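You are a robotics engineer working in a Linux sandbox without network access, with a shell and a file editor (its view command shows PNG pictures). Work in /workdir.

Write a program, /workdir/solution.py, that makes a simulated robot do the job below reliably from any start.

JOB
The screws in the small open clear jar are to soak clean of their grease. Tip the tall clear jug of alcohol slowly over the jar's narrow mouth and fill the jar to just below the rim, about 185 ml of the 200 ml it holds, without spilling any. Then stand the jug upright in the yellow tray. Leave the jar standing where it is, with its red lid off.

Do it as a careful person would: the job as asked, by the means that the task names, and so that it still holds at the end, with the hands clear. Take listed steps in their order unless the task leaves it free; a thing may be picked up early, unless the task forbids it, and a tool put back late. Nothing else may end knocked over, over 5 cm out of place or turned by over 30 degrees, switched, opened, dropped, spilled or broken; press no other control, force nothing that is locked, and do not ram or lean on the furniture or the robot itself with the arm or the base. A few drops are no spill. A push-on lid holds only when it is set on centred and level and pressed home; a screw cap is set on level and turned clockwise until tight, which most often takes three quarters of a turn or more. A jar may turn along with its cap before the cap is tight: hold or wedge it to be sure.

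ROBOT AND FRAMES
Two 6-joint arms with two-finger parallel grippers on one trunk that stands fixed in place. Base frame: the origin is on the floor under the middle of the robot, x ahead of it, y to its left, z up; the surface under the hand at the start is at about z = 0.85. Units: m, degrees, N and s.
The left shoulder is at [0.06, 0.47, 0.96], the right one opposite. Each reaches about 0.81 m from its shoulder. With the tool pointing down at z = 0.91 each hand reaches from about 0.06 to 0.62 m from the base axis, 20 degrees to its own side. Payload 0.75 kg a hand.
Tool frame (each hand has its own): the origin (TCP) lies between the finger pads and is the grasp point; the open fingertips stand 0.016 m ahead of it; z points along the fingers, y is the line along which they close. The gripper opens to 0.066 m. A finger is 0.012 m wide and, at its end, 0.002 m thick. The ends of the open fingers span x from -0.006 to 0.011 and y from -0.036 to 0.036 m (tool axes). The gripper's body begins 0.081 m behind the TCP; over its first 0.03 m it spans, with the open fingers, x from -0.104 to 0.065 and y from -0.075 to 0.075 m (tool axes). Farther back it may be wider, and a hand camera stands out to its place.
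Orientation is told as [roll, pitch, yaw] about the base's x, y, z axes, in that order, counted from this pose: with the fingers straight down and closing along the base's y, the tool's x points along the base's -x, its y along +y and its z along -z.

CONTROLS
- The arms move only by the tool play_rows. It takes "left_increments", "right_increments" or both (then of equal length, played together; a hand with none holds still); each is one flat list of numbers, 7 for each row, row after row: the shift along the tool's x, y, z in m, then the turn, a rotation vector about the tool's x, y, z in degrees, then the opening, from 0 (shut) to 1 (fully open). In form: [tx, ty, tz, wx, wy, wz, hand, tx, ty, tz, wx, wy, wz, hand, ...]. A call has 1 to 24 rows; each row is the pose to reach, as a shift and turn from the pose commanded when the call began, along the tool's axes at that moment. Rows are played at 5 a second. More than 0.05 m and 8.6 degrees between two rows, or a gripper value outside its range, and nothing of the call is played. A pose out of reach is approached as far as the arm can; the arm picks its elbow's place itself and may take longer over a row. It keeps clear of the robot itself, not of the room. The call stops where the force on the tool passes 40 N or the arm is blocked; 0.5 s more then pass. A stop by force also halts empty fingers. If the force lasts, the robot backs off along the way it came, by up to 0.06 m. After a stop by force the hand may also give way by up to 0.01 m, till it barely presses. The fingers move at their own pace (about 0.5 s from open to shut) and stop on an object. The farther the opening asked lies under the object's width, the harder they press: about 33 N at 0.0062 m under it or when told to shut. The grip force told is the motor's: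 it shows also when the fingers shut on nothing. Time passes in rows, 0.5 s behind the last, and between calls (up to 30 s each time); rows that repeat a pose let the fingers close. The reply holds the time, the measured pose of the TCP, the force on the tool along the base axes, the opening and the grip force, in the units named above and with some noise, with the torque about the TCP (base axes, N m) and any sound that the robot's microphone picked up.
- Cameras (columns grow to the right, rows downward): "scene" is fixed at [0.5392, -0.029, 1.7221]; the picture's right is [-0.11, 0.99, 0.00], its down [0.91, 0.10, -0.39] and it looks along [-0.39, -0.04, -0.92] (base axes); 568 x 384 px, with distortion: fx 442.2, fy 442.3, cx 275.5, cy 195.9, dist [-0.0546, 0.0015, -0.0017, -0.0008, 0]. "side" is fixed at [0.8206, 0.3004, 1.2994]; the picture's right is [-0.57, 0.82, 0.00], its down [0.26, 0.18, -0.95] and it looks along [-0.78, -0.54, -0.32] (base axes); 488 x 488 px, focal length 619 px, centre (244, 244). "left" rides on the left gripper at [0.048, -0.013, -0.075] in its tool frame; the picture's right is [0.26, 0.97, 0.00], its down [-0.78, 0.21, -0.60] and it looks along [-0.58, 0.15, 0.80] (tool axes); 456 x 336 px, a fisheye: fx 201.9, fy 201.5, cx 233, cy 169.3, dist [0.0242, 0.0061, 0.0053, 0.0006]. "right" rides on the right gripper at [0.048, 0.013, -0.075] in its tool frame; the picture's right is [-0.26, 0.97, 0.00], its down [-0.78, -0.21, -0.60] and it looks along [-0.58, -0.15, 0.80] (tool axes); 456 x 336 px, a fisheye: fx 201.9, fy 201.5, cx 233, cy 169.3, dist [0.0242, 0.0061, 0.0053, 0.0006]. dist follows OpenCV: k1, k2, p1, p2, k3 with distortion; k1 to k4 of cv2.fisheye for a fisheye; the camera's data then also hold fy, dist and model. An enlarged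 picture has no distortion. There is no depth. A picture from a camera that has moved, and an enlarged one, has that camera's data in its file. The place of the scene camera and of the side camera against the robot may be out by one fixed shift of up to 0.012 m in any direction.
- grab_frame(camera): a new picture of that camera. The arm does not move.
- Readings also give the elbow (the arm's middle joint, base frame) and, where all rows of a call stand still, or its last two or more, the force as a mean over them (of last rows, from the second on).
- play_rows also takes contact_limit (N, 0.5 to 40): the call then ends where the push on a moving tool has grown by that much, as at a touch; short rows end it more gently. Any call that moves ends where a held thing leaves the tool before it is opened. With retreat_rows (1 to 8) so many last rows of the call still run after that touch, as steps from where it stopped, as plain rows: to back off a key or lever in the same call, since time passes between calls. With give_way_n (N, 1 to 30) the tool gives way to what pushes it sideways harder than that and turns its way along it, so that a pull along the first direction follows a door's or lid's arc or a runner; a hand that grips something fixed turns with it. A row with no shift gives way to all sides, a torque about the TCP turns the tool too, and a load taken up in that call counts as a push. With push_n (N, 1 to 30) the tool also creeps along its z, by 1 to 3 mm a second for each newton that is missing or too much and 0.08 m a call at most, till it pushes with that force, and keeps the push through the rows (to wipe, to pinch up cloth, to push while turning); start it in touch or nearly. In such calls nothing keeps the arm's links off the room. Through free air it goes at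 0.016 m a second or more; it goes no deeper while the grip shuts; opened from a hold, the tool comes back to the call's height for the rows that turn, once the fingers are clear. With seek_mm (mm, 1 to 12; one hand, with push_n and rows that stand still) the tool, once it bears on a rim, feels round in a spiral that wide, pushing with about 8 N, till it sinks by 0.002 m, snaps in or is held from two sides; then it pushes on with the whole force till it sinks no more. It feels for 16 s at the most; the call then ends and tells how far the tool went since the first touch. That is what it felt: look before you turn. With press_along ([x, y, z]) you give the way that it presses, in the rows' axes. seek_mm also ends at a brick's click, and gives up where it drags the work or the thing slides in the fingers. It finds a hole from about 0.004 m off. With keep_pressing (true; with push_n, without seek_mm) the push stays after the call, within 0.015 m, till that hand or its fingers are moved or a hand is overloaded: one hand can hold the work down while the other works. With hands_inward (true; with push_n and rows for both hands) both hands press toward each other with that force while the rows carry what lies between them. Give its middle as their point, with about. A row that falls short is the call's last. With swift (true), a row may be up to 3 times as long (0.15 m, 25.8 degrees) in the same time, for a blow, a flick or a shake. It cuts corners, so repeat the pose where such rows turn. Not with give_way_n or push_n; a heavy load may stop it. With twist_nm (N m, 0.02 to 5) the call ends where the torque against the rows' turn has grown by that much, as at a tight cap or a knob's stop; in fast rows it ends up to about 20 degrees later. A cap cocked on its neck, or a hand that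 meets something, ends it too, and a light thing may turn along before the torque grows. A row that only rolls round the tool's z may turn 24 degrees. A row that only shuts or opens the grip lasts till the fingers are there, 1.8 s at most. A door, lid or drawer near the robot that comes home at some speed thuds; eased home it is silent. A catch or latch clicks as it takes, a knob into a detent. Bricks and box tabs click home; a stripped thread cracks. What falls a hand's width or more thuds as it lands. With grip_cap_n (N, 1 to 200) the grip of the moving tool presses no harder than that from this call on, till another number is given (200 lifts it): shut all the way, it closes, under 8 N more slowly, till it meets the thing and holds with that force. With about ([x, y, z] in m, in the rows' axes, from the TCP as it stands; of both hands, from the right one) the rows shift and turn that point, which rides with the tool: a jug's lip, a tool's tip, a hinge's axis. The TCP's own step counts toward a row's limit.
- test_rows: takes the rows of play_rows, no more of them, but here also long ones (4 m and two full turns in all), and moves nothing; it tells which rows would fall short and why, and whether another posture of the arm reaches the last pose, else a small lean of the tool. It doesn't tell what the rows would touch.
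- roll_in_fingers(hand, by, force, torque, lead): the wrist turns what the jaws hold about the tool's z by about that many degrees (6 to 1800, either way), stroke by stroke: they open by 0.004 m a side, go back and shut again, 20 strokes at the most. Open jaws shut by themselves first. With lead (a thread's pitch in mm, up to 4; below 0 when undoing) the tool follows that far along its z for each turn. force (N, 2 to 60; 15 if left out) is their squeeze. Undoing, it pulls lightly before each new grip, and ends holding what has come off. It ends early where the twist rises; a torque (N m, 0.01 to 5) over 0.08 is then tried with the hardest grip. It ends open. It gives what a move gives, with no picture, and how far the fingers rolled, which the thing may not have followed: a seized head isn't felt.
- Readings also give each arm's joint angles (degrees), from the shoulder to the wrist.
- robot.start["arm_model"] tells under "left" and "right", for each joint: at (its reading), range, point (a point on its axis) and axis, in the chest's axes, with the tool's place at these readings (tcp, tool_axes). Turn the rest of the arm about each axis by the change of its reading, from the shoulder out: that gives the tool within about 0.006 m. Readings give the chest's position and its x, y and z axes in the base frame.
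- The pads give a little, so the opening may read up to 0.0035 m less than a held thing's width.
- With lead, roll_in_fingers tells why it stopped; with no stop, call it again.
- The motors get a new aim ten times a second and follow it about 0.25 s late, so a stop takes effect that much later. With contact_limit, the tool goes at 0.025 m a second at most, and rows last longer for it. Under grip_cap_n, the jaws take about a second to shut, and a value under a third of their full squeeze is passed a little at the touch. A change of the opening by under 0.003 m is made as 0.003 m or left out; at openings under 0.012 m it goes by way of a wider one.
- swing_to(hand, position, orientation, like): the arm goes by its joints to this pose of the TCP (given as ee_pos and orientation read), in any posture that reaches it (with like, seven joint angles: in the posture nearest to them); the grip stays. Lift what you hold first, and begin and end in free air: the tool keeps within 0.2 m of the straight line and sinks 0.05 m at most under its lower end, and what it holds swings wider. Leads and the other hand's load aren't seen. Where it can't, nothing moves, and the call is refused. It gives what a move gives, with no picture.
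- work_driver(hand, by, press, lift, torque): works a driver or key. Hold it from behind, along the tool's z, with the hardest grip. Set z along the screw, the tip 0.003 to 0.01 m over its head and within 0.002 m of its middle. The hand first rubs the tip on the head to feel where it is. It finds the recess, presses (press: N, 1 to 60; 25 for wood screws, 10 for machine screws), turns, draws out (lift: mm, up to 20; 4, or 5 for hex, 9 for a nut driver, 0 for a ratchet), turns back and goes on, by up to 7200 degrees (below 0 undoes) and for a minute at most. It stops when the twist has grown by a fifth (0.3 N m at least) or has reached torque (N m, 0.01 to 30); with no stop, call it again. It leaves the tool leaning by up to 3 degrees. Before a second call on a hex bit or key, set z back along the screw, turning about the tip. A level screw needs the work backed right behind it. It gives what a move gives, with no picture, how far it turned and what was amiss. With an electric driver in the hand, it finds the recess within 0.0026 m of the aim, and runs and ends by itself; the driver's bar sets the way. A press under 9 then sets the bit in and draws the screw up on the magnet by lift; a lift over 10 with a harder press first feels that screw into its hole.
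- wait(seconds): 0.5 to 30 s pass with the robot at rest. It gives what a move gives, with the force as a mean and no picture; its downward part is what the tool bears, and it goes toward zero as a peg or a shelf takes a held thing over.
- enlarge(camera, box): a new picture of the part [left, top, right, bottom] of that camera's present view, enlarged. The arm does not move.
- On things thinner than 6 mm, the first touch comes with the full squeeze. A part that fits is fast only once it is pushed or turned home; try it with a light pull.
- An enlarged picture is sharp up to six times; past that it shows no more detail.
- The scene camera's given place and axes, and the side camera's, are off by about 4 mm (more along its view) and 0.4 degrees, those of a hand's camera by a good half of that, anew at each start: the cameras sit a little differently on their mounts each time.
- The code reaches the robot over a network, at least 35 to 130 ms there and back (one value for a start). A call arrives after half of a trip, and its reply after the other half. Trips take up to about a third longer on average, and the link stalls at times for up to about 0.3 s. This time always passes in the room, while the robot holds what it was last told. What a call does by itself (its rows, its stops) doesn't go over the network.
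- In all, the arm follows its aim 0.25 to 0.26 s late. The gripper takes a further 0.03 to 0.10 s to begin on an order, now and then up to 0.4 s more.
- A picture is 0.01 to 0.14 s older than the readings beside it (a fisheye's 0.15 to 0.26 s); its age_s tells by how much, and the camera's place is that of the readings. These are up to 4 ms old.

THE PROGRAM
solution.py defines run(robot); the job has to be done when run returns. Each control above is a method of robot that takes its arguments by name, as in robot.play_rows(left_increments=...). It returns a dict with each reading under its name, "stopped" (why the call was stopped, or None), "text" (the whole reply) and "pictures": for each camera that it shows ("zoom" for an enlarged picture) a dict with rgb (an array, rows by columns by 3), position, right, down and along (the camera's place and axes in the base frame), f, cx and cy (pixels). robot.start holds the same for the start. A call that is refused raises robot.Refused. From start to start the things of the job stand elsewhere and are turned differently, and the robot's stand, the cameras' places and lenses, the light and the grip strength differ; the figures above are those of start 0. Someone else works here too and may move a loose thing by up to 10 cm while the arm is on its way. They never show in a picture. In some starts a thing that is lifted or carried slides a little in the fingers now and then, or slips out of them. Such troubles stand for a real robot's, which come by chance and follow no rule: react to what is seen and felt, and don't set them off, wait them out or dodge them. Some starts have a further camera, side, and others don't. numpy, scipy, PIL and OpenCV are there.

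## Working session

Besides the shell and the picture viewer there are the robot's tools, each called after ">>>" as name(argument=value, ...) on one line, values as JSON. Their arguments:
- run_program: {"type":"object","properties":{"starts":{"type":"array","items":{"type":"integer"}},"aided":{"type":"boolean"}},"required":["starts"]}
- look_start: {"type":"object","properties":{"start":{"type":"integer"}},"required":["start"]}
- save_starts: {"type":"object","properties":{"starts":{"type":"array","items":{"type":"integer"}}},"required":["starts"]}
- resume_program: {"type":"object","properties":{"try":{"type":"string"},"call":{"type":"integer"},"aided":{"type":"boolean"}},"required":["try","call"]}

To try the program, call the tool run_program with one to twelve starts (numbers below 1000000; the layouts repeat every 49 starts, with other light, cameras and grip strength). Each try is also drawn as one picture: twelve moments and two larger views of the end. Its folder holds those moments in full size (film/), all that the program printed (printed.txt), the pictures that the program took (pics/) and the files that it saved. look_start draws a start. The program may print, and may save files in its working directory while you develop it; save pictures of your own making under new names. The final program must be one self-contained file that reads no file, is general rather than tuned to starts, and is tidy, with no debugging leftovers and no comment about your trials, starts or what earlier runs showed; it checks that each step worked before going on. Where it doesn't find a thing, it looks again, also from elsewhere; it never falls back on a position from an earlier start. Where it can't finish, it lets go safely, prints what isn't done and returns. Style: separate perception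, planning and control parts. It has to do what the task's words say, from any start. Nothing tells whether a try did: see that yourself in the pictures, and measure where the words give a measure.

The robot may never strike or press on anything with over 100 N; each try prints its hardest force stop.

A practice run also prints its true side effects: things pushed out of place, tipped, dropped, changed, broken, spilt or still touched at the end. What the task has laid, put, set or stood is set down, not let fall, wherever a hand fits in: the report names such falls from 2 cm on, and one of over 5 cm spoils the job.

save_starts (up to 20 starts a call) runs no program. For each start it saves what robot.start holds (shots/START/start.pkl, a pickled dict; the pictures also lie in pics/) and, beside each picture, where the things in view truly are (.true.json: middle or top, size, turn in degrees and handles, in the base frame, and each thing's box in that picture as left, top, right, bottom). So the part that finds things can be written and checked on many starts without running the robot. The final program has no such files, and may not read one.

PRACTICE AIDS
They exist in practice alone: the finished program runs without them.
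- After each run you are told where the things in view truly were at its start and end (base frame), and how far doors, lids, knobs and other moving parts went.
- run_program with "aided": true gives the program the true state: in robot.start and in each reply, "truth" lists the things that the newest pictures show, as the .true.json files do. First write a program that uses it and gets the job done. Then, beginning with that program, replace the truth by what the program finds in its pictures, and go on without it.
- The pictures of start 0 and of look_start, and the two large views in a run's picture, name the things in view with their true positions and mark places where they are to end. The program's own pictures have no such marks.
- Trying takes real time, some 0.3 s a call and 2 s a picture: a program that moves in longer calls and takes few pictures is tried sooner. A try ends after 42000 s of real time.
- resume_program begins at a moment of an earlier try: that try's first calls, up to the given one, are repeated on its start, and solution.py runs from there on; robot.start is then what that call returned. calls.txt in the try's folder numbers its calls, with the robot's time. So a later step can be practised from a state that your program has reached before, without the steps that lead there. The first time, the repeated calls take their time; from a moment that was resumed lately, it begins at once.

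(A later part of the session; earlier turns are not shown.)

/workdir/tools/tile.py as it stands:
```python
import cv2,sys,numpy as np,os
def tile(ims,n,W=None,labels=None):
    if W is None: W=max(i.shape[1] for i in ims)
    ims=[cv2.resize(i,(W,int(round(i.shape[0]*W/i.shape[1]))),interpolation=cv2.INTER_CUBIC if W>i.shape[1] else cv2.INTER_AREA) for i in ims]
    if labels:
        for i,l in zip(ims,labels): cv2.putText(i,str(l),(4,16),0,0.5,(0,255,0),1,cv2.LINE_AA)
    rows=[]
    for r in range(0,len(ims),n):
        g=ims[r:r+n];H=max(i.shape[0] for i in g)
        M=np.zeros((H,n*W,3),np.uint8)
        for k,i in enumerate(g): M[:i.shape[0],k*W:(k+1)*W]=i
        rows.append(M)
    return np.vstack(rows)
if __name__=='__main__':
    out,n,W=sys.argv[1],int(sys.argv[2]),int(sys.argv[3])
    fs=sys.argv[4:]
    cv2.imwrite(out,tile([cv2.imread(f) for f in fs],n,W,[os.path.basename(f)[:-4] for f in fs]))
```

>>> run_program(starts=[39,40,41,42,43,44,45,46,47,48], aided=false)

```text
start 39: the program ran to its end; ended at 104 s after 85 calls; force stops 0; side effects: none; picture: runs/021_start39/film.png
truly, at the start (base frame, m): alcohol jug middle [0.456, 0.06, 0.91], turned 76.0 degrees; screw jar middle [0.507, 0.187, 0.891], turned 118.0 degrees; kitting tray floor top [0.275, 0.102, 0.853], turned -90.0 degrees; lid middle [0.35, 0.25, 0.857], turned -90.0 degrees; kitting tray middle [0.275, 0.102, 0.865], turned -90.0 degrees; hub bearing middle [0.58, 0.275, 0.875], slid to 0.0 (shut 0.0, open 0.006); test cube middle [0.55, 0.1, 0.865], turned -80.0 degrees; hub bearing middle [0.56, 0.36, 0.875], slid to 0.0 (shut 0.0, open 0.006); wheel hub middle [0.58, 0.275, 0.861], turned -90.0 degrees; wheel hub middle [0.56, 0.36, 0.861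], turned -90.0 degrees; power bank middle [0.55, -0.27, 0.86], turned 10.0 degrees
truly, at the end (base frame, m): alcohol jug middle [0.278, 0.098, 0.914], turned 110.0 degrees; screw jar middle [0.507, 0.187, 0.891], turned 118.0 degrees; kitting tray floor top [0.275, 0.102, 0.853], turned -90.0 degrees; lid middle [0.35, 0.25, 0.857], turned -90.0 degrees; hub bearing middle [0.56, 0.36, 0.875], slid to 0.0 (shut 0.0, open 0.006); cable lug middle [0.562, 0.555, 0.856], turned -78.0 degrees; wheel hub middle [0.56, 0.36, 0.861], turned -90.0 degrees
truly, parts that move: hub bearing slides from 0 (shut) to 6 (open) mm: 0 at the start, 0 to 0 on the way, 0 at the end; crimper lever turns from 0 (shut) to 75 (open) degrees: -0 at the start, -0 to -0 on the way, -0 at the end; crimper ram slides from 0 (shut) to 47 (open) mm: -0 at the start, -0 to -0 on the way, -0 at the end; arbor press ram slides from 0 (shut) to 60 (open) mm: -0 at the start, -0 to -0 on the way, -0 at the end; load stand zero button slides from 0 (shut) to 3 (open) mm: -0 at the start, -0 to -0 on the way, -0 at the end; arbor press lever turns from 0 (shut) to 75 (open) degrees: -0 at the start, -0 to -0 on the way, -0 at the end; battery drawer slides from 0 (shut) to 320 (open) mm: 0 at the start, 0 to 0 on the way, 0 at the end; load stand ram slides from 0 (shut) to 60 (open) mm: -0 at the start, -0 to -0 on the way, -0 at the end
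Done: the jar holds about 185 ml and the jug stands in the tray.

start 40: the program ran to its end; ended at 149 s after 118 calls; force stops 0; side effects: none; picture: runs/021_start40/film.png
truly, at the start (base frame, m): alcohol jug middle [0.418, -0.109, 0.91], turned 84.0 degrees; screw jar middle [0.463, 0.176, 0.891], turned -127.0 degrees; kitting tray floor top [0.275, 0.091, 0.853], turned -90.0 degrees; lid middle [0.35, 0.25, 0.857], turned -90.0 degrees; kitting tray middle [0.275, 0.091, 0.865], turned -90.0 degrees; test cube middle [0.55, 0.1, 0.865], turned -80.0 degrees; hub bearing middle [0.58, 0.275, 0.875], slid to 0.0 (shut 0.0, open 0.006); wheel hub middle [0.58, 0.275, 0.861], turned -90.0 degrees; hub bearing middle [0.56, 0.36, 0.875], slid to 0.0 (shut 0.0, open 0.006); wheel hub middle [0.56, 0.36, 0.861], turned -90.0 degrees; test cube middle [0.58, 0.03, 0.865], turned -105.0 degrees; power bank middle [0.55, -0.27, 0.86], turned 10.0 degrees; battery drawer middle [0.39, -0.321, 0.743], slid to 0.0 (shut 0.0, open 0.32)
truly, at the end (base frame, m): alcohol jug middle [0.279, 0.081, 0.914], turned 173.0 degrees; screw jar middle [0.463, 0.176, 0.891], turned -127.0 degrees; kitting tray floor top [0.275, 0.091, 0.853], turned -90.0 degrees; lid middle [0.35, 0.25, 0.857], turned -90.0 degrees; hub bearing middle [0.56, 0.36, 0.875], slid to 0.0 (shut 0.0, open 0.006); cable lug middle [0.562, 0.555, 0.856], turned -78.0 degrees
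truly, parts that move: hub bearing slides from 0 (shut) to 6 (open) mm: 0 at the start, 0 to 0 on the way, 0 at the end; battery drawer slides from 0 (shut) to 320 (open) mm: 0 at the start, 0 to 0 on the way, 0 at the end; load stand ram slides from 0 (shut) to 60 (open) mm: -0 at the start, -0 to -0 on the way, -0 at the end; load stand zero button slides from 0 (shut) to 3 (open) mm: -0 at the start, -0 to -0 on the way, -0 at the end; wheel drawer slides from 0 (shut) to 320 (open) mm: 0 at the start, 0 to 0 on the way, 0 at the end; arbor press ram slides from 0 (shut) to 60 (open) mm: -0 at the start, -0 to -0 on the way, -0 at the end; crimper lever turns from 0 (shut) to 75 (open) degrees: -0 at the start, -0 to -0 on the way, -0 at the end; crimper ram slides from 0 (shut) to 47 (open) mm: -0 at the start, -0 to -0 on the way, -0 at the end
Done: the jar holds about 185 ml and the jug stands in the tray.

start 41: the program ran to its end; ended at 95 s after 83 calls; force stops 0; side effects: alcohol jug tipped; spilled 257 ml or g; spilled 257 ml, and the words allow no drop; alcohol jug was dropped, not set down; something was spilt; picture: runs/021_start41/film.png
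truly, at the start (base frame, m): alcohol jug middle [0.433, -0.167, 0.91], turned -97.0 degrees; screw jar middle [0.438, 0.048, 0.891], turned -176.0 degrees; kitting tray floor top [0.289, -0.075, 0.853], turned 93.0 degrees; kitting tray middle [0.289, -0.075, 0.865], turned 93.0 degrees; hub bearing middle [0.56, 0.41, 0.875], slid to 0.0 (shut 0.0, open 0.006); lid middle [0.35, 0.3, 0.857], turned -90.0 degrees; wheel hub middle [0.56, 0.41, 0.861], turned -90.0 degrees; hub bearing middle [0.58, 0.325, 0.875], slid to 0.0 (shut 0.0, open 0.006); cable lug middle [0.562, 0.605, 0.856], turned -78.0 degrees; wheel hub middle [0.58, 0.325, 0.861], turned -90.0 degrees; power bank middle [0.55, -0.22, 0.86], turned 10.0 degrees; cable lug middle [0.55, 0.68, 0.856], turned -90.0 degrees; crimper ram middle [0.78, 0.47, 1.014], slid to -0.0 (shut 0.0, open 0.047); power bank middle [0.56, -0.07, 0.86], turned -10.0 degrees; crimper lever middle [0.806, 0.427, 1.125], turned to -0.0 degrees (shut 0.0, open 75.0); battery drawer middle [0.39, -0.271, 0.743], slid to 0.0 (shut 0.0, open 0.32)
truly, at the end (base frame, m): alcohol jug middle [0.341, 0.124, 0.89], turned 2.0 degrees; screw jar middle [0.438, 0.048, 0.891], turned -176.0 degrees; kitting tray floor top [0.276, -0.071, 0.853], turned 95.0 degrees; lid middle [0.354, 0.33, 0.857], turned -115.0 degrees; hub bearing middle [0.56, 0.41, 0.875], slid to 0.0 (shut 0.0, open 0.006); wheel hub middle [0.56, 0.41, 0.861], turned -90.0 degrees
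truly, parts that move: hub bearing slides from 0 (shut) to 6 (open) mm: 0 at the start, 0 to 0 on the way, 0 at the end; crimper ram slides from 0 (shut) to 47 (open) mm: -0 at the start, -0 to -0 on the way, -0 at the end; crimper lever turns from 0 (shut) to 75 (open) degrees: -0 at the start, -0 to -0 on the way, -0 at the end; battery drawer slides from 0 (shut) to 320 (open) mm: 0 at the start, 0 to 0 on the way, 0 at the end; load stand ram slides from 0 (shut) to 60 (open) mm: -0 at the start, -0 to -0 on the way, -0 at the end; wheel drawer slides from 0 (shut) to 320 (open) mm: 0 at the start, 0 to 0 on the way, 0 at the end; load stand lever turns from 0 (shut) to 75 (open) degrees: -0 at the start, -0 to -0 on the way, -0 at the end; load stand zero button slides from 0 (shut) to 3 (open) mm: -0 at the start, -0 to -0 on the way, -0 at the end
A step failed, because the right arm was stopped (stopped in row 17 (right hand): the held thing left the tool; the commanded pose is now the measured one)
A step failed, because no camera shows the jug
A step failed, because no camera shows the jug
Not done: the jar holds only about 0 ml.
Not as asked: the jug slipped out of the fingers, and alcohol may have been spilt.
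Not done: the jug is not seen standing in the tray.

start 42: the program ran to its end; ended at 109 s after 86 calls; force stops 0; side effects: none; picture: runs/021_start42/film.png
truly, at the start (base frame, m): alcohol jug middle [0.479, -0.306, 0.91], turned 178.0 degrees; screw jar middle [0.477, -0.038, 0.891], turned -97.0 degrees; kitting tray floor top [0.325, -0.148, 0.853], turned -90.0 degrees; kitting tray middle [0.325, -0.148, 0.865], turned -90.0 degrees; cable lug middle [0.612, 0.505, 0.856], turned -78.0 degrees; cable lug middle [0.6, 0.58, 0.856], turned -90.0 degrees; hub bearing middle [0.61, 0.31, 0.875], slid to 0.0 (shut 0.0, open 0.006); wheel hub middle [0.61, 0.31, 0.861], turned -90.0 degrees; lid middle [0.4, 0.2, 0.857], turned -90.0 degrees; power bank middle [0.6, -0.32, 0.86], turned 10.0 degrees; power bank middle [0.61, -0.17, 0.86], turned -10.0 degrees; hub bearing middle [0.63, 0.225, 0.875], slid to 0.0 (shut 0.0, open 0.006); battery drawer middle [0.44, -0.371, 0.743], slid to 0.0 (shut 0.0, open 0.32); wheel hub middle [0.63, 0.225, 0.861], turned -90.0 degrees
truly, at the end (base frame, m): alcohol jug middle [0.325, -0.148, 0.914], turned -150.0 degrees; screw jar middle [0.477, -0.038, 0.891], turned -97.0 degrees; kitting tray floor top [0.325, -0.148, 0.853], turned -90.0 degrees; lid middle [0.4, 0.2, 0.857], turned -90.0 degrees; kitting tray middle [0.325, -0.148, 0.865], turned -90.0 degrees
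truly, parts that move: hub bearing slides from 0 (shut) to 6 (open) mm: 0 at the start, 0 to 0 on the way, 0 at the end; battery drawer slides from 0 (shut) to 320 (open) mm: 0 at the start, 0 to 0 on the way, 0 at the end; load stand ram slides from 0 (shut) to 60 (open) mm: -0 at the start, -0 to -0 on the way, -0 at the end; load stand lever turns from 0 (shut) to 75 (open) degrees: -0 at the start, -0 to -0 on the way, -0 at the end; load stand zero button slides from 0 (shut) to 3 (open) mm: -0 at the start, -0 to -0 on the way, -0 at the end; wheel drawer slides from 0 (shut) to 320 (open) mm: 0 at the start, 0 to 0 on the way, 0 at the end; arbor press ram slides from 0 (shut) to 60 (open) mm: -0 at the start, -0 to -0 on the way, -0 at the end
Done: the jar holds about 191 ml and the jug stands in the tray.

start 43: the program ran to its end; ended at 98 s after 81 calls; force stops 0; side effects: none; picture: runs/021_start43/film.png
truly, at the start (base frame, m): alcohol jug middle [0.407, -0.096, 0.91], turned -2.0 degrees; screw jar middle [0.423, 0.005, 0.891], turned -145.0 degrees; kitting tray floor top [0.275, -0.12, 0.853], turned -90.0 degrees; kitting tray middle [0.275, -0.12, 0.865], turned -90.0 degrees; lid middle [0.35, 0.25, 0.857], turned -90.0 degrees; test cube middle [0.55, 0.1, 0.865], turned -80.0 degrees; power bank middle [0.55, -0.27, 0.86], turned 10.0 degrees; test cube middle [0.58, 0.03, 0.865], turned -105.0 degrees; power bank middle [0.56, -0.12, 0.86], turned -10.0 degrees; battery drawer middle [0.39, -0.321, 0.743], slid to 0.0 (shut 0.0, open 0.32); hub bearing middle [0.58, 0.275, 0.875], slid to 0.0 (shut 0.0, open 0.006)
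truly, at the end (base frame, m): alcohol jug middle [0.27, -0.111, 0.914], turned 16.0 degrees; screw jar middle [0.423, 0.005, 0.891], turned -145.0 degrees; kitting tray floor top [0.275, -0.12, 0.853], turned -90.0 degrees; lid middle [0.35, 0.25, 0.857], turned -90.0 degrees; hub bearing middle [0.56, 0.36, 0.875], slid to 0.0 (shut 0.0, open 0.006); cable lug middle [0.562, 0.555, 0.856], turned -78.0 degrees; wheel hub middle [0.56, 0.36, 0.861], turned -90.0 degrees
truly, parts that move: battery drawer slides from 0 (shut) to 320 (open) mm: 0 at the start, 0 to 0 on the way, 0 at the end; hub bearing slides from 0 (shut) to 6 (open) mm: 0 at the start, 0 to 0 on the way, 0 at the end; load stand ram slides from 0 (shut) to 60 (open) mm: -0 at the start, -0 to -0 on the way, -0 at the end; load stand zero button slides from 0 (shut) to 3 (open) mm: -0 at the start, -0 to -0 on the way, -0 at the end; wheel drawer slides from 0 (shut) to 320 (open) mm: 0 at the start, 0 to 0 on the way, 0 at the end; arbor press ram slides from 0 (shut) to 60 (open) mm: -0 at the start, -0 to -0 on the way, -0 at the end; arbor press lever turns from 0 (shut) to 75 (open) degrees: -0 at the start, -0 to -0 on the way, -0 at the end
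Done: the jar holds about 185 ml and the jug stands in the tray.

start 44: the program ran to its end; ended at 97 s after 81 calls; force stops 0; side effects: none; picture: runs/021_start44/film.png
truly, at the start (base frame, m): alcohol jug middle [0.34, -0.298, 0.91], turned 24.0 degrees; screw jar middle [0.422, 0.054, 0.891], turned -153.0 degrees; kitting tray floor top [0.275, -0.117, 0.853], turned -90.0 degrees; hub bearing middle [0.56, 0.36, 0.875], slid to 0.0 (shut 0.0, open 0.006); cable lug middle [0.562, 0.555, 0.856], turned -78.0 degrees; kitting tray middle [0.275, -0.117, 0.865], turned -90.0 degrees; wheel hub middle [0.56, 0.36, 0.861], turned -90.0 degrees; lid middle [0.35, 0.25, 0.857], turned -90.0 degrees; cable lug middle [0.55, 0.63, 0.856], turned -90.0 degrees; hub bearing middle [0.58, 0.275, 0.875], slid to 0.0 (shut 0.0, open 0.006); power bank middle [0.55, -0.27, 0.86], turned 10.0 degrees; wheel hub middle [0.58, 0.275, 0.861], turned -90.0 degrees; crimper ram middle [0.78, 0.42, 1.014], slid to -0.0 (shut 0.0, open 0.047); battery drawer middle [0.39, -0.321, 0.743], slid to 0.0 (shut 0.0, open 0.32); crimper lever middle [0.806, 0.377, 1.125], turned to -0.0 degrees (shut 0.0, open 75.0); power bank middle [0.56, -0.12, 0.86], turned -10.0 degrees
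truly, at the end (base frame, m): alcohol jug middle [0.278, -0.123, 0.914], turned 56.0 degrees; screw jar middle [0.422, 0.054, 0.891], turned -153.0 degrees; kitting tray floor top [0.275, -0.117, 0.853], turned -90.0 degrees; lid middle [0.35, 0.25, 0.857], turned -90.0 degrees; hub bearing middle [0.56, 0.36, 0.875], slid to 0.0 (shut 0.0, open 0.006); cable lug middle [0.562, 0.555, 0.856], turned -78.0 degrees
truly, parts that move: hub bearing slides from 0 (shut) to 6 (open) mm: 0 at the start, 0 to 0 on the way, 0 at the end; crimper ram slides from 0 (shut) to 47 (open) mm: -0 at the start, -0 to -0 on the way, -0 at the end; battery drawer slides from 0 (shut) to 320 (open) mm: 0 at the start, 0 to 0 on the way, 0 at the end; crimper lever turns from 0 (shut) to 75 (open) degrees: -0 at the start, -0 to -0 on the way, -0 at the end; wheel drawer slides from 0 (shut) to 320 (open) mm: 0 at the start, 0 to 0 on the way, 0 at the end; frame drawer slides from 0 (shut) to 320 (open) mm: 0 at the start, 0 to 0 on the way, 0 at the end; arbor press ram slides from 0 (shut) to 60 (open) mm: -0 at the start, -0 to -0 on the way, -0 at the end; load stand zero button slides from 0 (shut) to 3 (open) mm: -0 at the start, -0 to -0 on the way, -0 at the end
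Done: the jar holds about 187 ml and the jug stands in the tray.

start 45: the program ran to its end; ended at 93 s after 84 calls; force stops 0; side effects: alcohol jug tipped; spilled 83 ml or g; spilled 83 ml, and the words allow no drop; alcohol jug was dropped, not set down; something was spilt; picture: runs/021_start45/film.png
truly, at the start (base frame, m): alcohol jug middle [0.294, -0.31, 0.91], turned -143.0 degrees; screw jar middle [0.466, -0.086, 0.891], turned 173.0 degrees; kitting tray floor top [0.316, -0.102, 0.853], turned -78.0 degrees; hub bearing middle [0.56, 0.36, 0.875], slid to 0.0 (shut 0.0, open 0.006); cable lug middle [0.562, 0.555, 0.856], turned -78.0 degrees; wheel hub middle [0.56, 0.36, 0.861], turned -90.0 degrees; lid middle [0.35, 0.25, 0.857], turned -90.0 degrees; cable lug middle [0.55, 0.63, 0.856], turned -90.0 degrees; hub bearing middle [0.58, 0.275, 0.875], slid to 0.0 (shut 0.0, open 0.006); power bank middle [0.55, -0.27, 0.86], turned 10.0 degrees; wheel hub middle [0.58, 0.275, 0.861], turned -90.0 degrees; kitting tray middle [0.316, -0.102, 0.865], turned -78.0 degrees; crimper ram middle [0.78, 0.42, 1.014], slid to -0.0 (shut 0.0, open 0.047); battery drawer middle [0.39, -0.321, 0.743], slid to 0.0 (shut 0.0, open 0.32); crimper lever middle [0.806, 0.377, 1.125], turned to -0.0 degrees (shut 0.0, open 75.0)
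truly, at the end (base frame, m): alcohol jug middle [0.337, -0.132, 0.894], turned -166.0 degrees; screw jar middle [0.466, -0.086, 0.891], turned 173.0 degrees; kitting tray floor top [0.318, -0.107, 0.853], turned -78.0 degrees; lid middle [0.35, 0.25, 0.857], turned -90.0 degrees; hub bearing middle [0.56, 0.36, 0.875], slid to 0.0 (shut 0.0, open 0.006); cable lug middle [0.562, 0.555, 0.856], turned -78.0 degrees
truly, parts that move: hub bearing slides from 0 (shut) to 6 (open) mm: 0 at the start, 0 to 0 on the way, 0 at the end; crimper ram slides from 0 (shut) to 47 (open) mm: -0 at the start, -0 to -0 on the way, -0 at the end; battery drawer slides from 0 (shut) to 320 (open) mm: 0 at the start, 0 to 0 on the way, 0 at the end; crimper lever turns from 0 (shut) to 75 (open) degrees: -0 at the start, -0 to -0 on the way, -0 at the end; wheel drawer slides from 0 (shut) to 320 (open) mm: 0 at the start, 0 to 0 on the way, 0 at the end; frame drawer slides from 0 (shut) to 320 (open) mm: 0 at the start, 0 to 0 on the way, 0 at the end; load stand ram slides from 0 (shut) to 60 (open) mm: -0 at the start, -0 to -0 on the way, -0 at the end; load stand zero button slides from 0 (shut) to 3 (open) mm: -0 at the start, -0 to -0 on the way, -0 at the end
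A step failed, because the right arm was stopped (stopped in row 13 (right hand): the held thing left the tool; the commanded pose is now the measured one)
A step failed, because no camera shows the jug
A step failed, because no camera shows the jug
Not done: the jar holds only about 0 ml.
Not as asked: the jug slipped out of the fingers, and alcohol may have been spilt.
Not done: the jug is not seen standing in the tray.

start 46: the program ran to its end; ended at 98 s after 78 calls; force stops 0; side effects: none; picture: runs/021_start46/film.png
truly, at the start (base frame, m): alcohol jug middle [0.445, -0.167, 0.91], turned -3.0 degrees; screw jar middle [0.353, 0.009, 0.891], turned 108.0 degrees; kitting tray floor top [0.293, -0.241, 0.853], turned -82.0 degrees; kitting tray middle [0.293, -0.241, 0.865], turned -82.0 degrees; lid middle [0.35, 0.3, 0.857], turned -90.0 degrees; hub bearing middle [0.56, 0.41, 0.875], slid to 0.0 (shut 0.0, open 0.006); power bank middle [0.55, -0.22, 0.86], turned 10.0 degrees; wheel hub middle [0.56, 0.41, 0.861], turned -90.0 degrees; cable lug middle [0.562, 0.605, 0.856], turned -78.0 degrees; hub bearing middle [0.58, 0.325, 0.875], slid to 0.0 (shut 0.0, open 0.006); battery drawer middle [0.39, -0.271, 0.743], slid to 0.0 (shut 0.0, open 0.32); wheel hub middle [0.58, 0.325, 0.861], turned -90.0 degrees
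truly, at the end (base frame, m): alcohol jug middle [0.298, -0.235, 0.914], turned 23.0 degrees; screw jar middle [0.353, 0.009, 0.891], turned 108.0 degrees; kitting tray floor top [0.293, -0.241, 0.853], turned -82.0 degrees; lid middle [0.35, 0.3, 0.857], turned -90.0 degrees; kitting tray middle [0.293, -0.241, 0.865], turned -82.0 degrees; hub bearing middle [0.56, 0.41, 0.875], slid to 0.0 (shut 0.0, open 0.006); wheel hub middle [0.56, 0.41, 0.861], turned -90.0 degrees
truly, parts that move: hub bearing slides from 0 (shut) to 6 (open) mm: 0 at the start, 0 to 0 on the way, 0 at the end; battery drawer slides from 0 (shut) to 320 (open) mm: 0 at the start, 0 to 0 on the way, 0 at the end; load stand ram slides from 0 (shut) to 60 (open) mm: -0 at the start, -0 to -0 on the way, -0 at the end; load stand lever turns from 0 (shut) to 75 (open) degrees: -0 at the start, -0 to -0 on the way, -0 at the end; load stand zero button slides from 0 (shut) to 3 (open) mm: -0 at the start, -0 to -0 on the way, -0 at the end; wheel drawer slides from 0 (shut) to 320 (open) mm: 0 at the start, 0 to 0 on the way, 0 at the end; frame drawer slides from 0 (shut) to 320 (open) mm: 0 at the start, 0 to 0 on the way, 0 at the end; arbor press ram slides from 0 (shut) to 60 (open) mm: -0 at the start, -0 to -0 on the way, -0 at the end
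Done: the jar holds about 193 ml and the jug stands in the tray.

start 47: the program ran to its end; ended at 89 s after 80 calls; force stops 0; side effects: none; picture: runs/021_start47/film.png
truly, at the start (base frame, m): alcohol jug middle [0.438, -0.193, 0.91], turned 3.0 degrees; screw jar middle [0.437, 0.014, 0.891], turned -133.0 degrees; kitting tray floor top [0.275, -0.175, 0.853], turned -90.0 degrees; kitting tray middle [0.275, -0.175, 0.865], turned -90.0 degrees; cable lug middle [0.562, 0.505, 0.856], turned -78.0 degrees; cable lug middle [0.55, 0.58, 0.856], turned -90.0 degrees; hub bearing middle [0.56, 0.31, 0.875], slid to 0.0 (shut 0.0, open 0.006); wheel hub middle [0.56, 0.31, 0.861], turned -90.0 degrees; power bank middle [0.55, -0.32, 0.86], turned 10.0 degrees; lid middle [0.35, 0.2, 0.857], turned -90.0 degrees; power bank middle [0.56, -0.17, 0.86], turned -10.0 degrees; hub bearing middle [0.58, 0.225, 0.875], slid to 0.0 (shut 0.0, open 0.006); battery drawer middle [0.39, -0.371, 0.743], slid to 0.0 (shut 0.0, open 0.32); wheel hub middle [0.58, 0.225, 0.861], turned -90.0 degrees; crimper ram middle [0.78, 0.37, 1.014], slid to -0.0 (shut 0.0, open 0.047); crimper lever middle [0.806, 0.327, 1.125], turned to -0.0 degrees (shut 0.0, open 75.0)
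truly, at the end (base frame, m): alcohol jug middle [0.276, -0.172, 0.914], turned 31.0 degrees; screw jar middle [0.437, 0.014, 0.891], turned -133.0 degrees; kitting tray floor top [0.275, -0.175, 0.853], turned -90.0 degrees; kitting tray middle [0.275, -0.175, 0.865], turned -90.0 degrees; lid middle [0.35, 0.2, 0.857], turned -90.0 degrees; cable lug middle [0.562, 0.505, 0.856], turned -78.0 degrees; battery drawer middle [0.39, -0.371, 0.743], slid to 0.0 (shut 0.0, open 0.32); cable lug middle [0.55, 0.58, 0.856], turned -90.0 degrees
truly, parts that move: hub bearing slides from 0 (shut) to 6 (open) mm: 0 at the start, 0 to 0 on the way, 0 at the end; battery drawer slides from 0 (shut) to 320 (open) mm: 0 at the start, 0 to 0 on the way, 0 at the end; crimper ram slides from 0 (shut) to 47 (open) mm: -0 at the start, -0 to -0 on the way, -0 at the end; crimper lever turns from 0 (shut) to 75 (open) degrees: -0 at the start, -0 to -0 on the way, -0 at the end; load stand ram slides from 0 (shut) to 60 (open) mm: -0 at the start, -0 to -0 on the way, -0 at the end; load stand zero button slides from 0 (shut) to 3 (open) mm: -0 at the start, -0 to -0 on the way, -0 at the end; load stand lever turns from 0 (shut) to 75 (open) degrees: -0 at the start, -0 to -0 on the way, -0 at the end; wheel drawer slides from 0 (shut) to 320 (open) mm: 0 at the start, 0 to 0 on the way, 0 at the end
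Done: the jar holds about 185 ml and the jug stands in the tray.

start 48: the program ran to its end; ended at 91 s after 79 calls; force stops 0; side effects: none; picture: runs/021_start48/film.png
truly, at the start (base frame, m): alcohol jug middle [0.482, -0.269, 0.91], turned 98.0 degrees; screw jar middle [0.41, 0.051, 0.891], turned -12.0 degrees; kitting tray floor top [0.325, -0.144, 0.853], turned -90.0 degrees; kitting tray middle [0.325, -0.144, 0.865], turned -90.0 degrees; lid middle [0.4, 0.25, 0.857], turned -90.0 degrees; hub bearing middle [0.61, 0.36, 0.875], slid to 0.0 (shut 0.0, open 0.006); cable lug middle [0.612, 0.555, 0.856], turned -78.0 degrees; wheel hub middle [0.61, 0.36, 0.861], turned -90.0 degrees; cable lug middle [0.6, 0.63, 0.856], turned -90.0 degrees; hub bearing middle [0.63, 0.275, 0.875], slid to 0.0 (shut 0.0, open 0.006); wheel hub middle [0.63, 0.275, 0.861], turned -90.0 degrees; power bank middle [0.6, -0.27, 0.86], turned 10.0 degrees; power bank middle [0.61, -0.12, 0.86], turned -10.0 degrees; battery drawer middle [0.44, -0.321, 0.743], slid to 0.0 (shut 0.0, open 0.32)
truly, at the end (base frame, m): alcohol jug middle [0.327, -0.141, 0.914], turned 129.0 degrees; screw jar middle [0.41, 0.05, 0.891], turned -12.0 degrees; kitting tray floor top [0.325, -0.144, 0.853], turned -90.0 degrees; lid middle [0.4, 0.25, 0.857], turned -90.0 degrees; kitting tray middle [0.325, -0.144, 0.865], turned -90.0 degrees
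truly, parts that move: hub bearing slides from 0 (shut) to 6 (open) mm: 0 at the start, 0 to 0 on the way, 0 at the end; battery drawer slides from 0 (shut) to 320 (open) mm: 0 at the start, 0 to 0 on the way, 0 at the end; load stand ram slides from 0 (shut) to 60 (open) mm: -0 at the start, -0 to -0 on the way, -0 at the end; load stand lever turns from 0 (shut) to 75 (open) degrees: -0 at the start, -0 to -0 on the way, -0 at the end; wheel drawer slides from 0 (shut) to 320 (open) mm: 0 at the start, 0 to 0 on the way, 0 at the end; load stand zero button slides from 0 (shut) to 3 (open) mm: -0 at the start, -0 to -0 on the way, -0 at the end; frame drawer slides from 0 (shut) to 320 (open) mm: 0 at the start, 0 to 0 on the way, 0 at the end; arbor press ram slides from 0 (shut) to 60 (open) mm: -0 at the start, -0 to -0 on the way, -0 at the end
Done: the jar holds about 184 ml and the jug stands in the tray.
```

View /workdir/runs/021_start41/film.png

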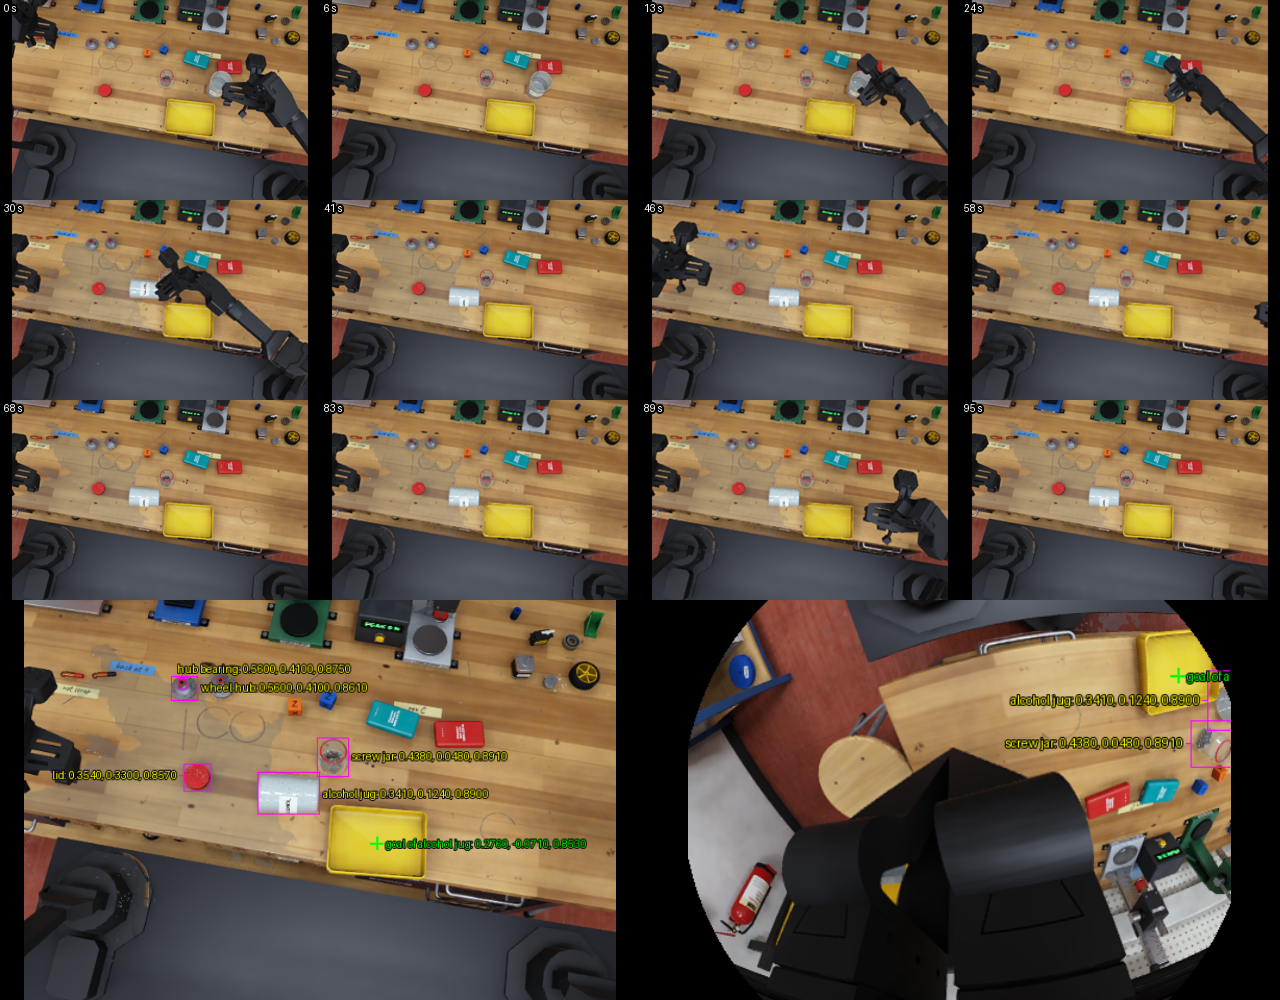

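View /workdir/runs/021_start45/film.png

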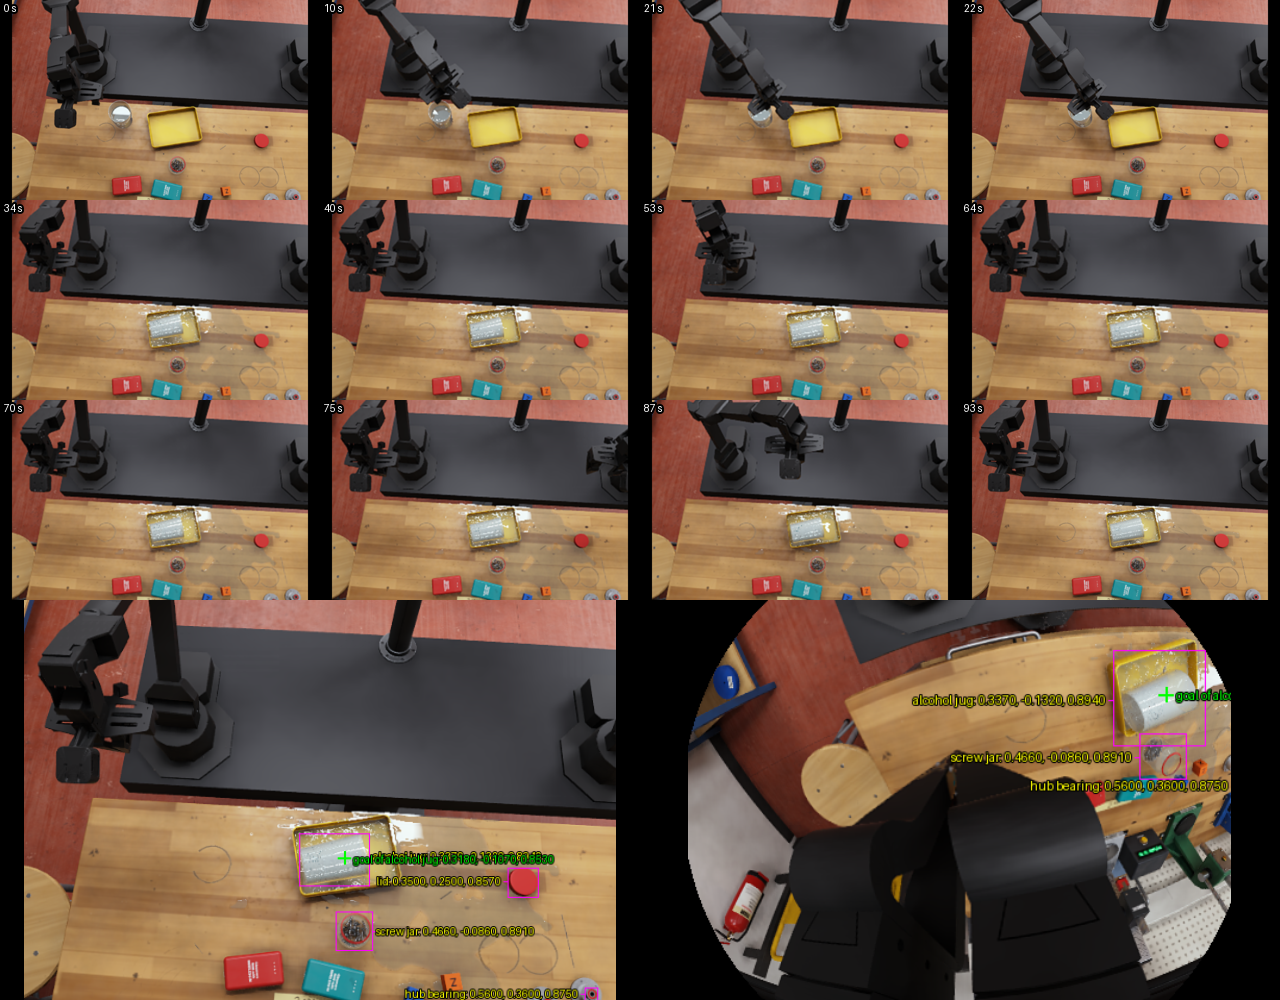

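```bash
cd /workdir; for s in 41 45; do echo == $s; head -45 runs/021_start$s/calls.txt | cut -c1-220; ls runs/021_start$s runs/021_start$s/pics | head -50; done
```

```text
== 41
1 2.2 s play_rows
2 5.7 s play_rows
3 5.8 s grab_frame
4 6.0 s enlarge
5 6.7 s enlarge
6 12.6 s play_rows
7 12.7 s grab_frame
8 15.2 s play_rows
9 15.4 s grab_frame
10 18.0 s play_rows
11 18.1 s grab_frame
12 19.6 s play_rows
13 21.2 s play_rows
14 21.4 s grab_frame
15 23.6 s play_rows
16 23.8 s grab_frame
17 24.8 s play_rows
18 24.9 s grab_frame
19 25.1 s grab_frame
20 25.2 s grab_frame
21 25.4 s enlarge
22 30.3 s play_rows
23 32.8 s play_rows
24 34.6 s play_rows
25 37.9 s play_rows
26 41.1 s play_rows
27 41.3 s grab_frame
28 41.5 s enlarge
29 42.2 s enlarge
30 42.4 s enlarge
31 42.6 s enlarge
32 43.2 s grab_frame
33 43.8 s enlarge
34 44.0 s enlarge
35 46.2 s play_rows
36 46.3 s grab_frame
37 47.5 s enlarge
38 47.7 s enlarge
39 48.0 s enlarge
40 50.5 s play_rows
41 50.6 s grab_frame
42 51.9 s enlarge
43 52.1 s enlarge
44 52.3 s enlarge
45 56.1 s play_rows
runs/021_start41:
calls.txt
film
film.png
pics
printed.txt
solution.py

runs/021_start41/pics:
000_left.json
000_left.png
000_right.json
000_right.png
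000_scene.json
000_scene.png
000_side.json
000_side.png
004_scene.json
004_scene.png
005_zoom.json
005_zoom.png
006_zoom.json
006_zoom.png
009_right.json
009_right.png
011_right.json
011_right.png
014_right.json
014_right.png
017_right.json
017_right.png
020_right.json
020_right.png
022_right.json
022_right.png
023_right.json
023_right.png
024_scene.json
024_scene.png
025_zoom.json
025_zoom.png
033_scene.json
033_scene.png
034_zoom.json
034_zoom.png
035_zoom.json
035_zoom.png
036_zoom.json
036_zoom.png
037_zoom.json
== 45
1 2.2 s play_rows
2 4.0 s play_rows
3 4.2 s grab_frame
4 4.3 s enlarge
5 5.0 s enlarge
6 9.7 s play_rows
7 9.8 s grab_frame
8 12.2 s play_rows
9 12.4 s grab_frame
10 15.1 s play_rows
11 15.2 s grab_frame
12 16.7 s play_rows
13 18.1 s play_rows
14 18.3 s grab_frame
15 20.5 s play_rows
16 20.6 s grab_frame
17 21.7 s play_rows
18 21.8 s grab_frame
19 21.9 s grab_frame
20 22.1 s grab_frame
21 22.2 s enlarge
22 26.4 s play_rows
23 29.0 s play_rows
24 30.6 s play_rows
25 34.1 s play_rows
26 34.2 s grab_frame
27 34.4 s enlarge
28 35.1 s enlarge
29 35.5 s enlarge
30 35.7 s enlarge
31 36.4 s grab_frame
32 37.2 s enlarge
33 37.4 s enlarge
34 37.7 s enlarge
35 40.0 s play_rows
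36 40.2 s grab_frame
37 41.5 s enlarge
38 41.7 s enlarge
39 42.0 s enlarge
40 44.9 s play_rows
41 45.0 s grab_frame
42 46.4 s enlarge
43 46.6 s enlarge
44 50.7 s play_rows
45 52.7 s play_rows
runs/021_start45:
calls.txt
film
film.png
pics
printed.txt
solution.py

runs/021_start45/pics:
000_left.json
000_left.png
000_right.json
000_right.png
000_scene.json
000_scene.png
000_side.json
000_side.png
003_scene.json
003_scene.png
004_zoom.json
004_zoom.png
005_zoom.json
005_zoom.png
008_right.json
008_right.png
010_right.json
010_right.png
013_right.json
013_right.png
016_right.json
016_right.png
019_right.json
019_right.png
021_right.json
021_right.png
022_right.json
022_right.png
023_scene.json
023_scene.png
024_zoom.json
024_zoom.png
031_scene.json
031_scene.png
032_zoom.json
032_zoom.png
033_zoom.json
033_zoom.png
034_zoom.json
034_zoom.png
035_zoom.json
```

```bash
cd /workdir && cat tools/lib.py | head -60; cat tools/runs.py | head -40; cat my/s1.py; ls runs/021_start41/film runs/021_start45/film; grep -l -E "left the tool|no longer in the fingers" runs/*/printed.txt runs/*/log.txt | sed 's,/[a-z]*.txt,,' | sort -u
```

```text
import glob,json,sys,pickle,time,os
sys.path.insert(0,'/workdir/tools')
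from tile import tile
exec(''.join(open(f).read() for f in sorted(glob.glob('/workdir/src/*.py'))))
np.set_printoptions(precision=4,suppress=True,linewidth=170)
def load(f):
    p=json.load(open(f[:-4]+'.json'));p['rgb']=cv2.imread(f)[:,:,::-1].copy();return View(p)
def draw(v,sets,k=2,box=None,gain=1.0,rad=4):
    im=cv2.resize(np.clip(v.rgb[:,:,::-1]*gain,0,255).astype(np.uint8),None,fx=k,fy=k,interpolation=cv2.INTER_CUBIC)
    cols=[(0,255,0),(255,255,0),(0,255,255),(255,0,255),(255,128,0),(0,128,255)]
    for i,X in enumerate(sets):
        for a,b in (v.project(X) if np.shape(X)[-1]==3 else np.array(X)).reshape(-1,2):
            if abs(a)<5000 and abs(b)<5000: cv2.circle(im,(int(round((a*k-.5)*4)),int(round((b*k-.5)*4))),rad,cols[i%6],-1,cv2.LINE_AA,2)
    if box: im=im[int(box[1]*k):int(box[3]*k),int(box[0]*k):int(box[2]*k)]
    return np.ascontiguousarray(im)
def tool_of(v,name):
    sg=1 if name=='left' else -1
    C=np.array([[0.26*sg,0.97,0],[-0.78,0.21*sg,-0.6],[-0.58,0.15*sg,0.8]]);U,_,V=np.linalg.svd(C);C=U@V
    R=v.axes.T@C;return pose(R,v.position-R@[0.048,-0.013*sg,-0.075])
exec(open('/workdir/tools/lib.py').read())
def entries(run):
    """saved entries; e['pic'](k) gives the file of the k-th last picture before it"""
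    S=pickle.load(open(f'/workdir/runs/{run}/save.pkl','rb'))
    calls=[l.split() for l in open(f'/workdir/runs/{run}/calls.txt').read().splitlines()]
    nums=[int(c[0]) for c in calls if c[-1] in('grab_frame','enlarge')]
    files=[f for f in sorted(glob.glob(f'/workdir/runs/{run}/pics/*.png')) if not os.path.basename(f).startswith('000')]
    for e in S: e['files']=[f for n,f in zip(nums,files) if n<=e['n']][::-1]
    return S
exec(open('tools/runs.py').read())
import glob,pickle,re
# slides: changes of depth between consecutive tracks
for d in sorted(glob.glob('runs/01[2-9]_start*')):
    try: L=open(d+'/log.txt').read().split('\n')
    except: continue
    prev=None;out=[];t0=None;lean=None
    for l in L:
        if 'plan_leg' in l:
            prev=None;m=re.search(r'lean (\d+)',l);lean=m and m.group(1)
        m=re.search(r'^\s*([\d.]+) #(\d+) track .* depth ([-\d.]+) q ([\d.]+) gap ([\d.]+) tilt ([\d.]+)',l)
        if m:
            dep=float(m.group(3));t=float(m.group(1))
            if prev is None: t0=t
            elif abs(dep-prev)>4: out.append(f'[lean {lean} t+{t-t0:.0f} {prev}->{dep} tilt {m.group(6)}]')
            prev=dep
        if 'left the tool' in l: out.append(f'[lean {lean} t+{float(l.split()[0])-t0:.0f} OUT from {prev}]')
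    if out: print(d,*out)
runs/021_start41/film:
00_0s.png
01_6s.png
02_13s.png
03_24s.png
04_30s.png
05_41s.png
06_46s.png
07_58s.png
08_68s.png
09_83s.png
10_89s.png
11_95s.png

runs/021_start45/film:
00_0s.png
01_10s.png
02_21s.png
03_22s.png
04_34s.png
05_40s.png
06_53s.png
07_64s.png
08_70s.png
09_75s.png
10_87s.png
11_93s.png
runs/009_start2
runs/009_start9
runs/010_start102
runs/015_start28
runs/016_start10
runs/017_start17
runs/019_start28
runs/021_start41
runs/021_start45
```

```bash
cd /workdir && python - <<'P'
from PIL import Image
L=[('41',['014_right','017_right','020_right','023_right']),('45',['013_right','016_right','019_right','022_right'])]
W=Image.new('RGB',(456*4,336*2))
for r,(s,fs) in enumerate(L):
    for c,f in enumerate(fs): W.paste(Image.open(f'runs/021_start{s}/pics/{f}.png'),(456*c,336*r))
W.save('my/a.png')
P
```

```text
(no output)
```

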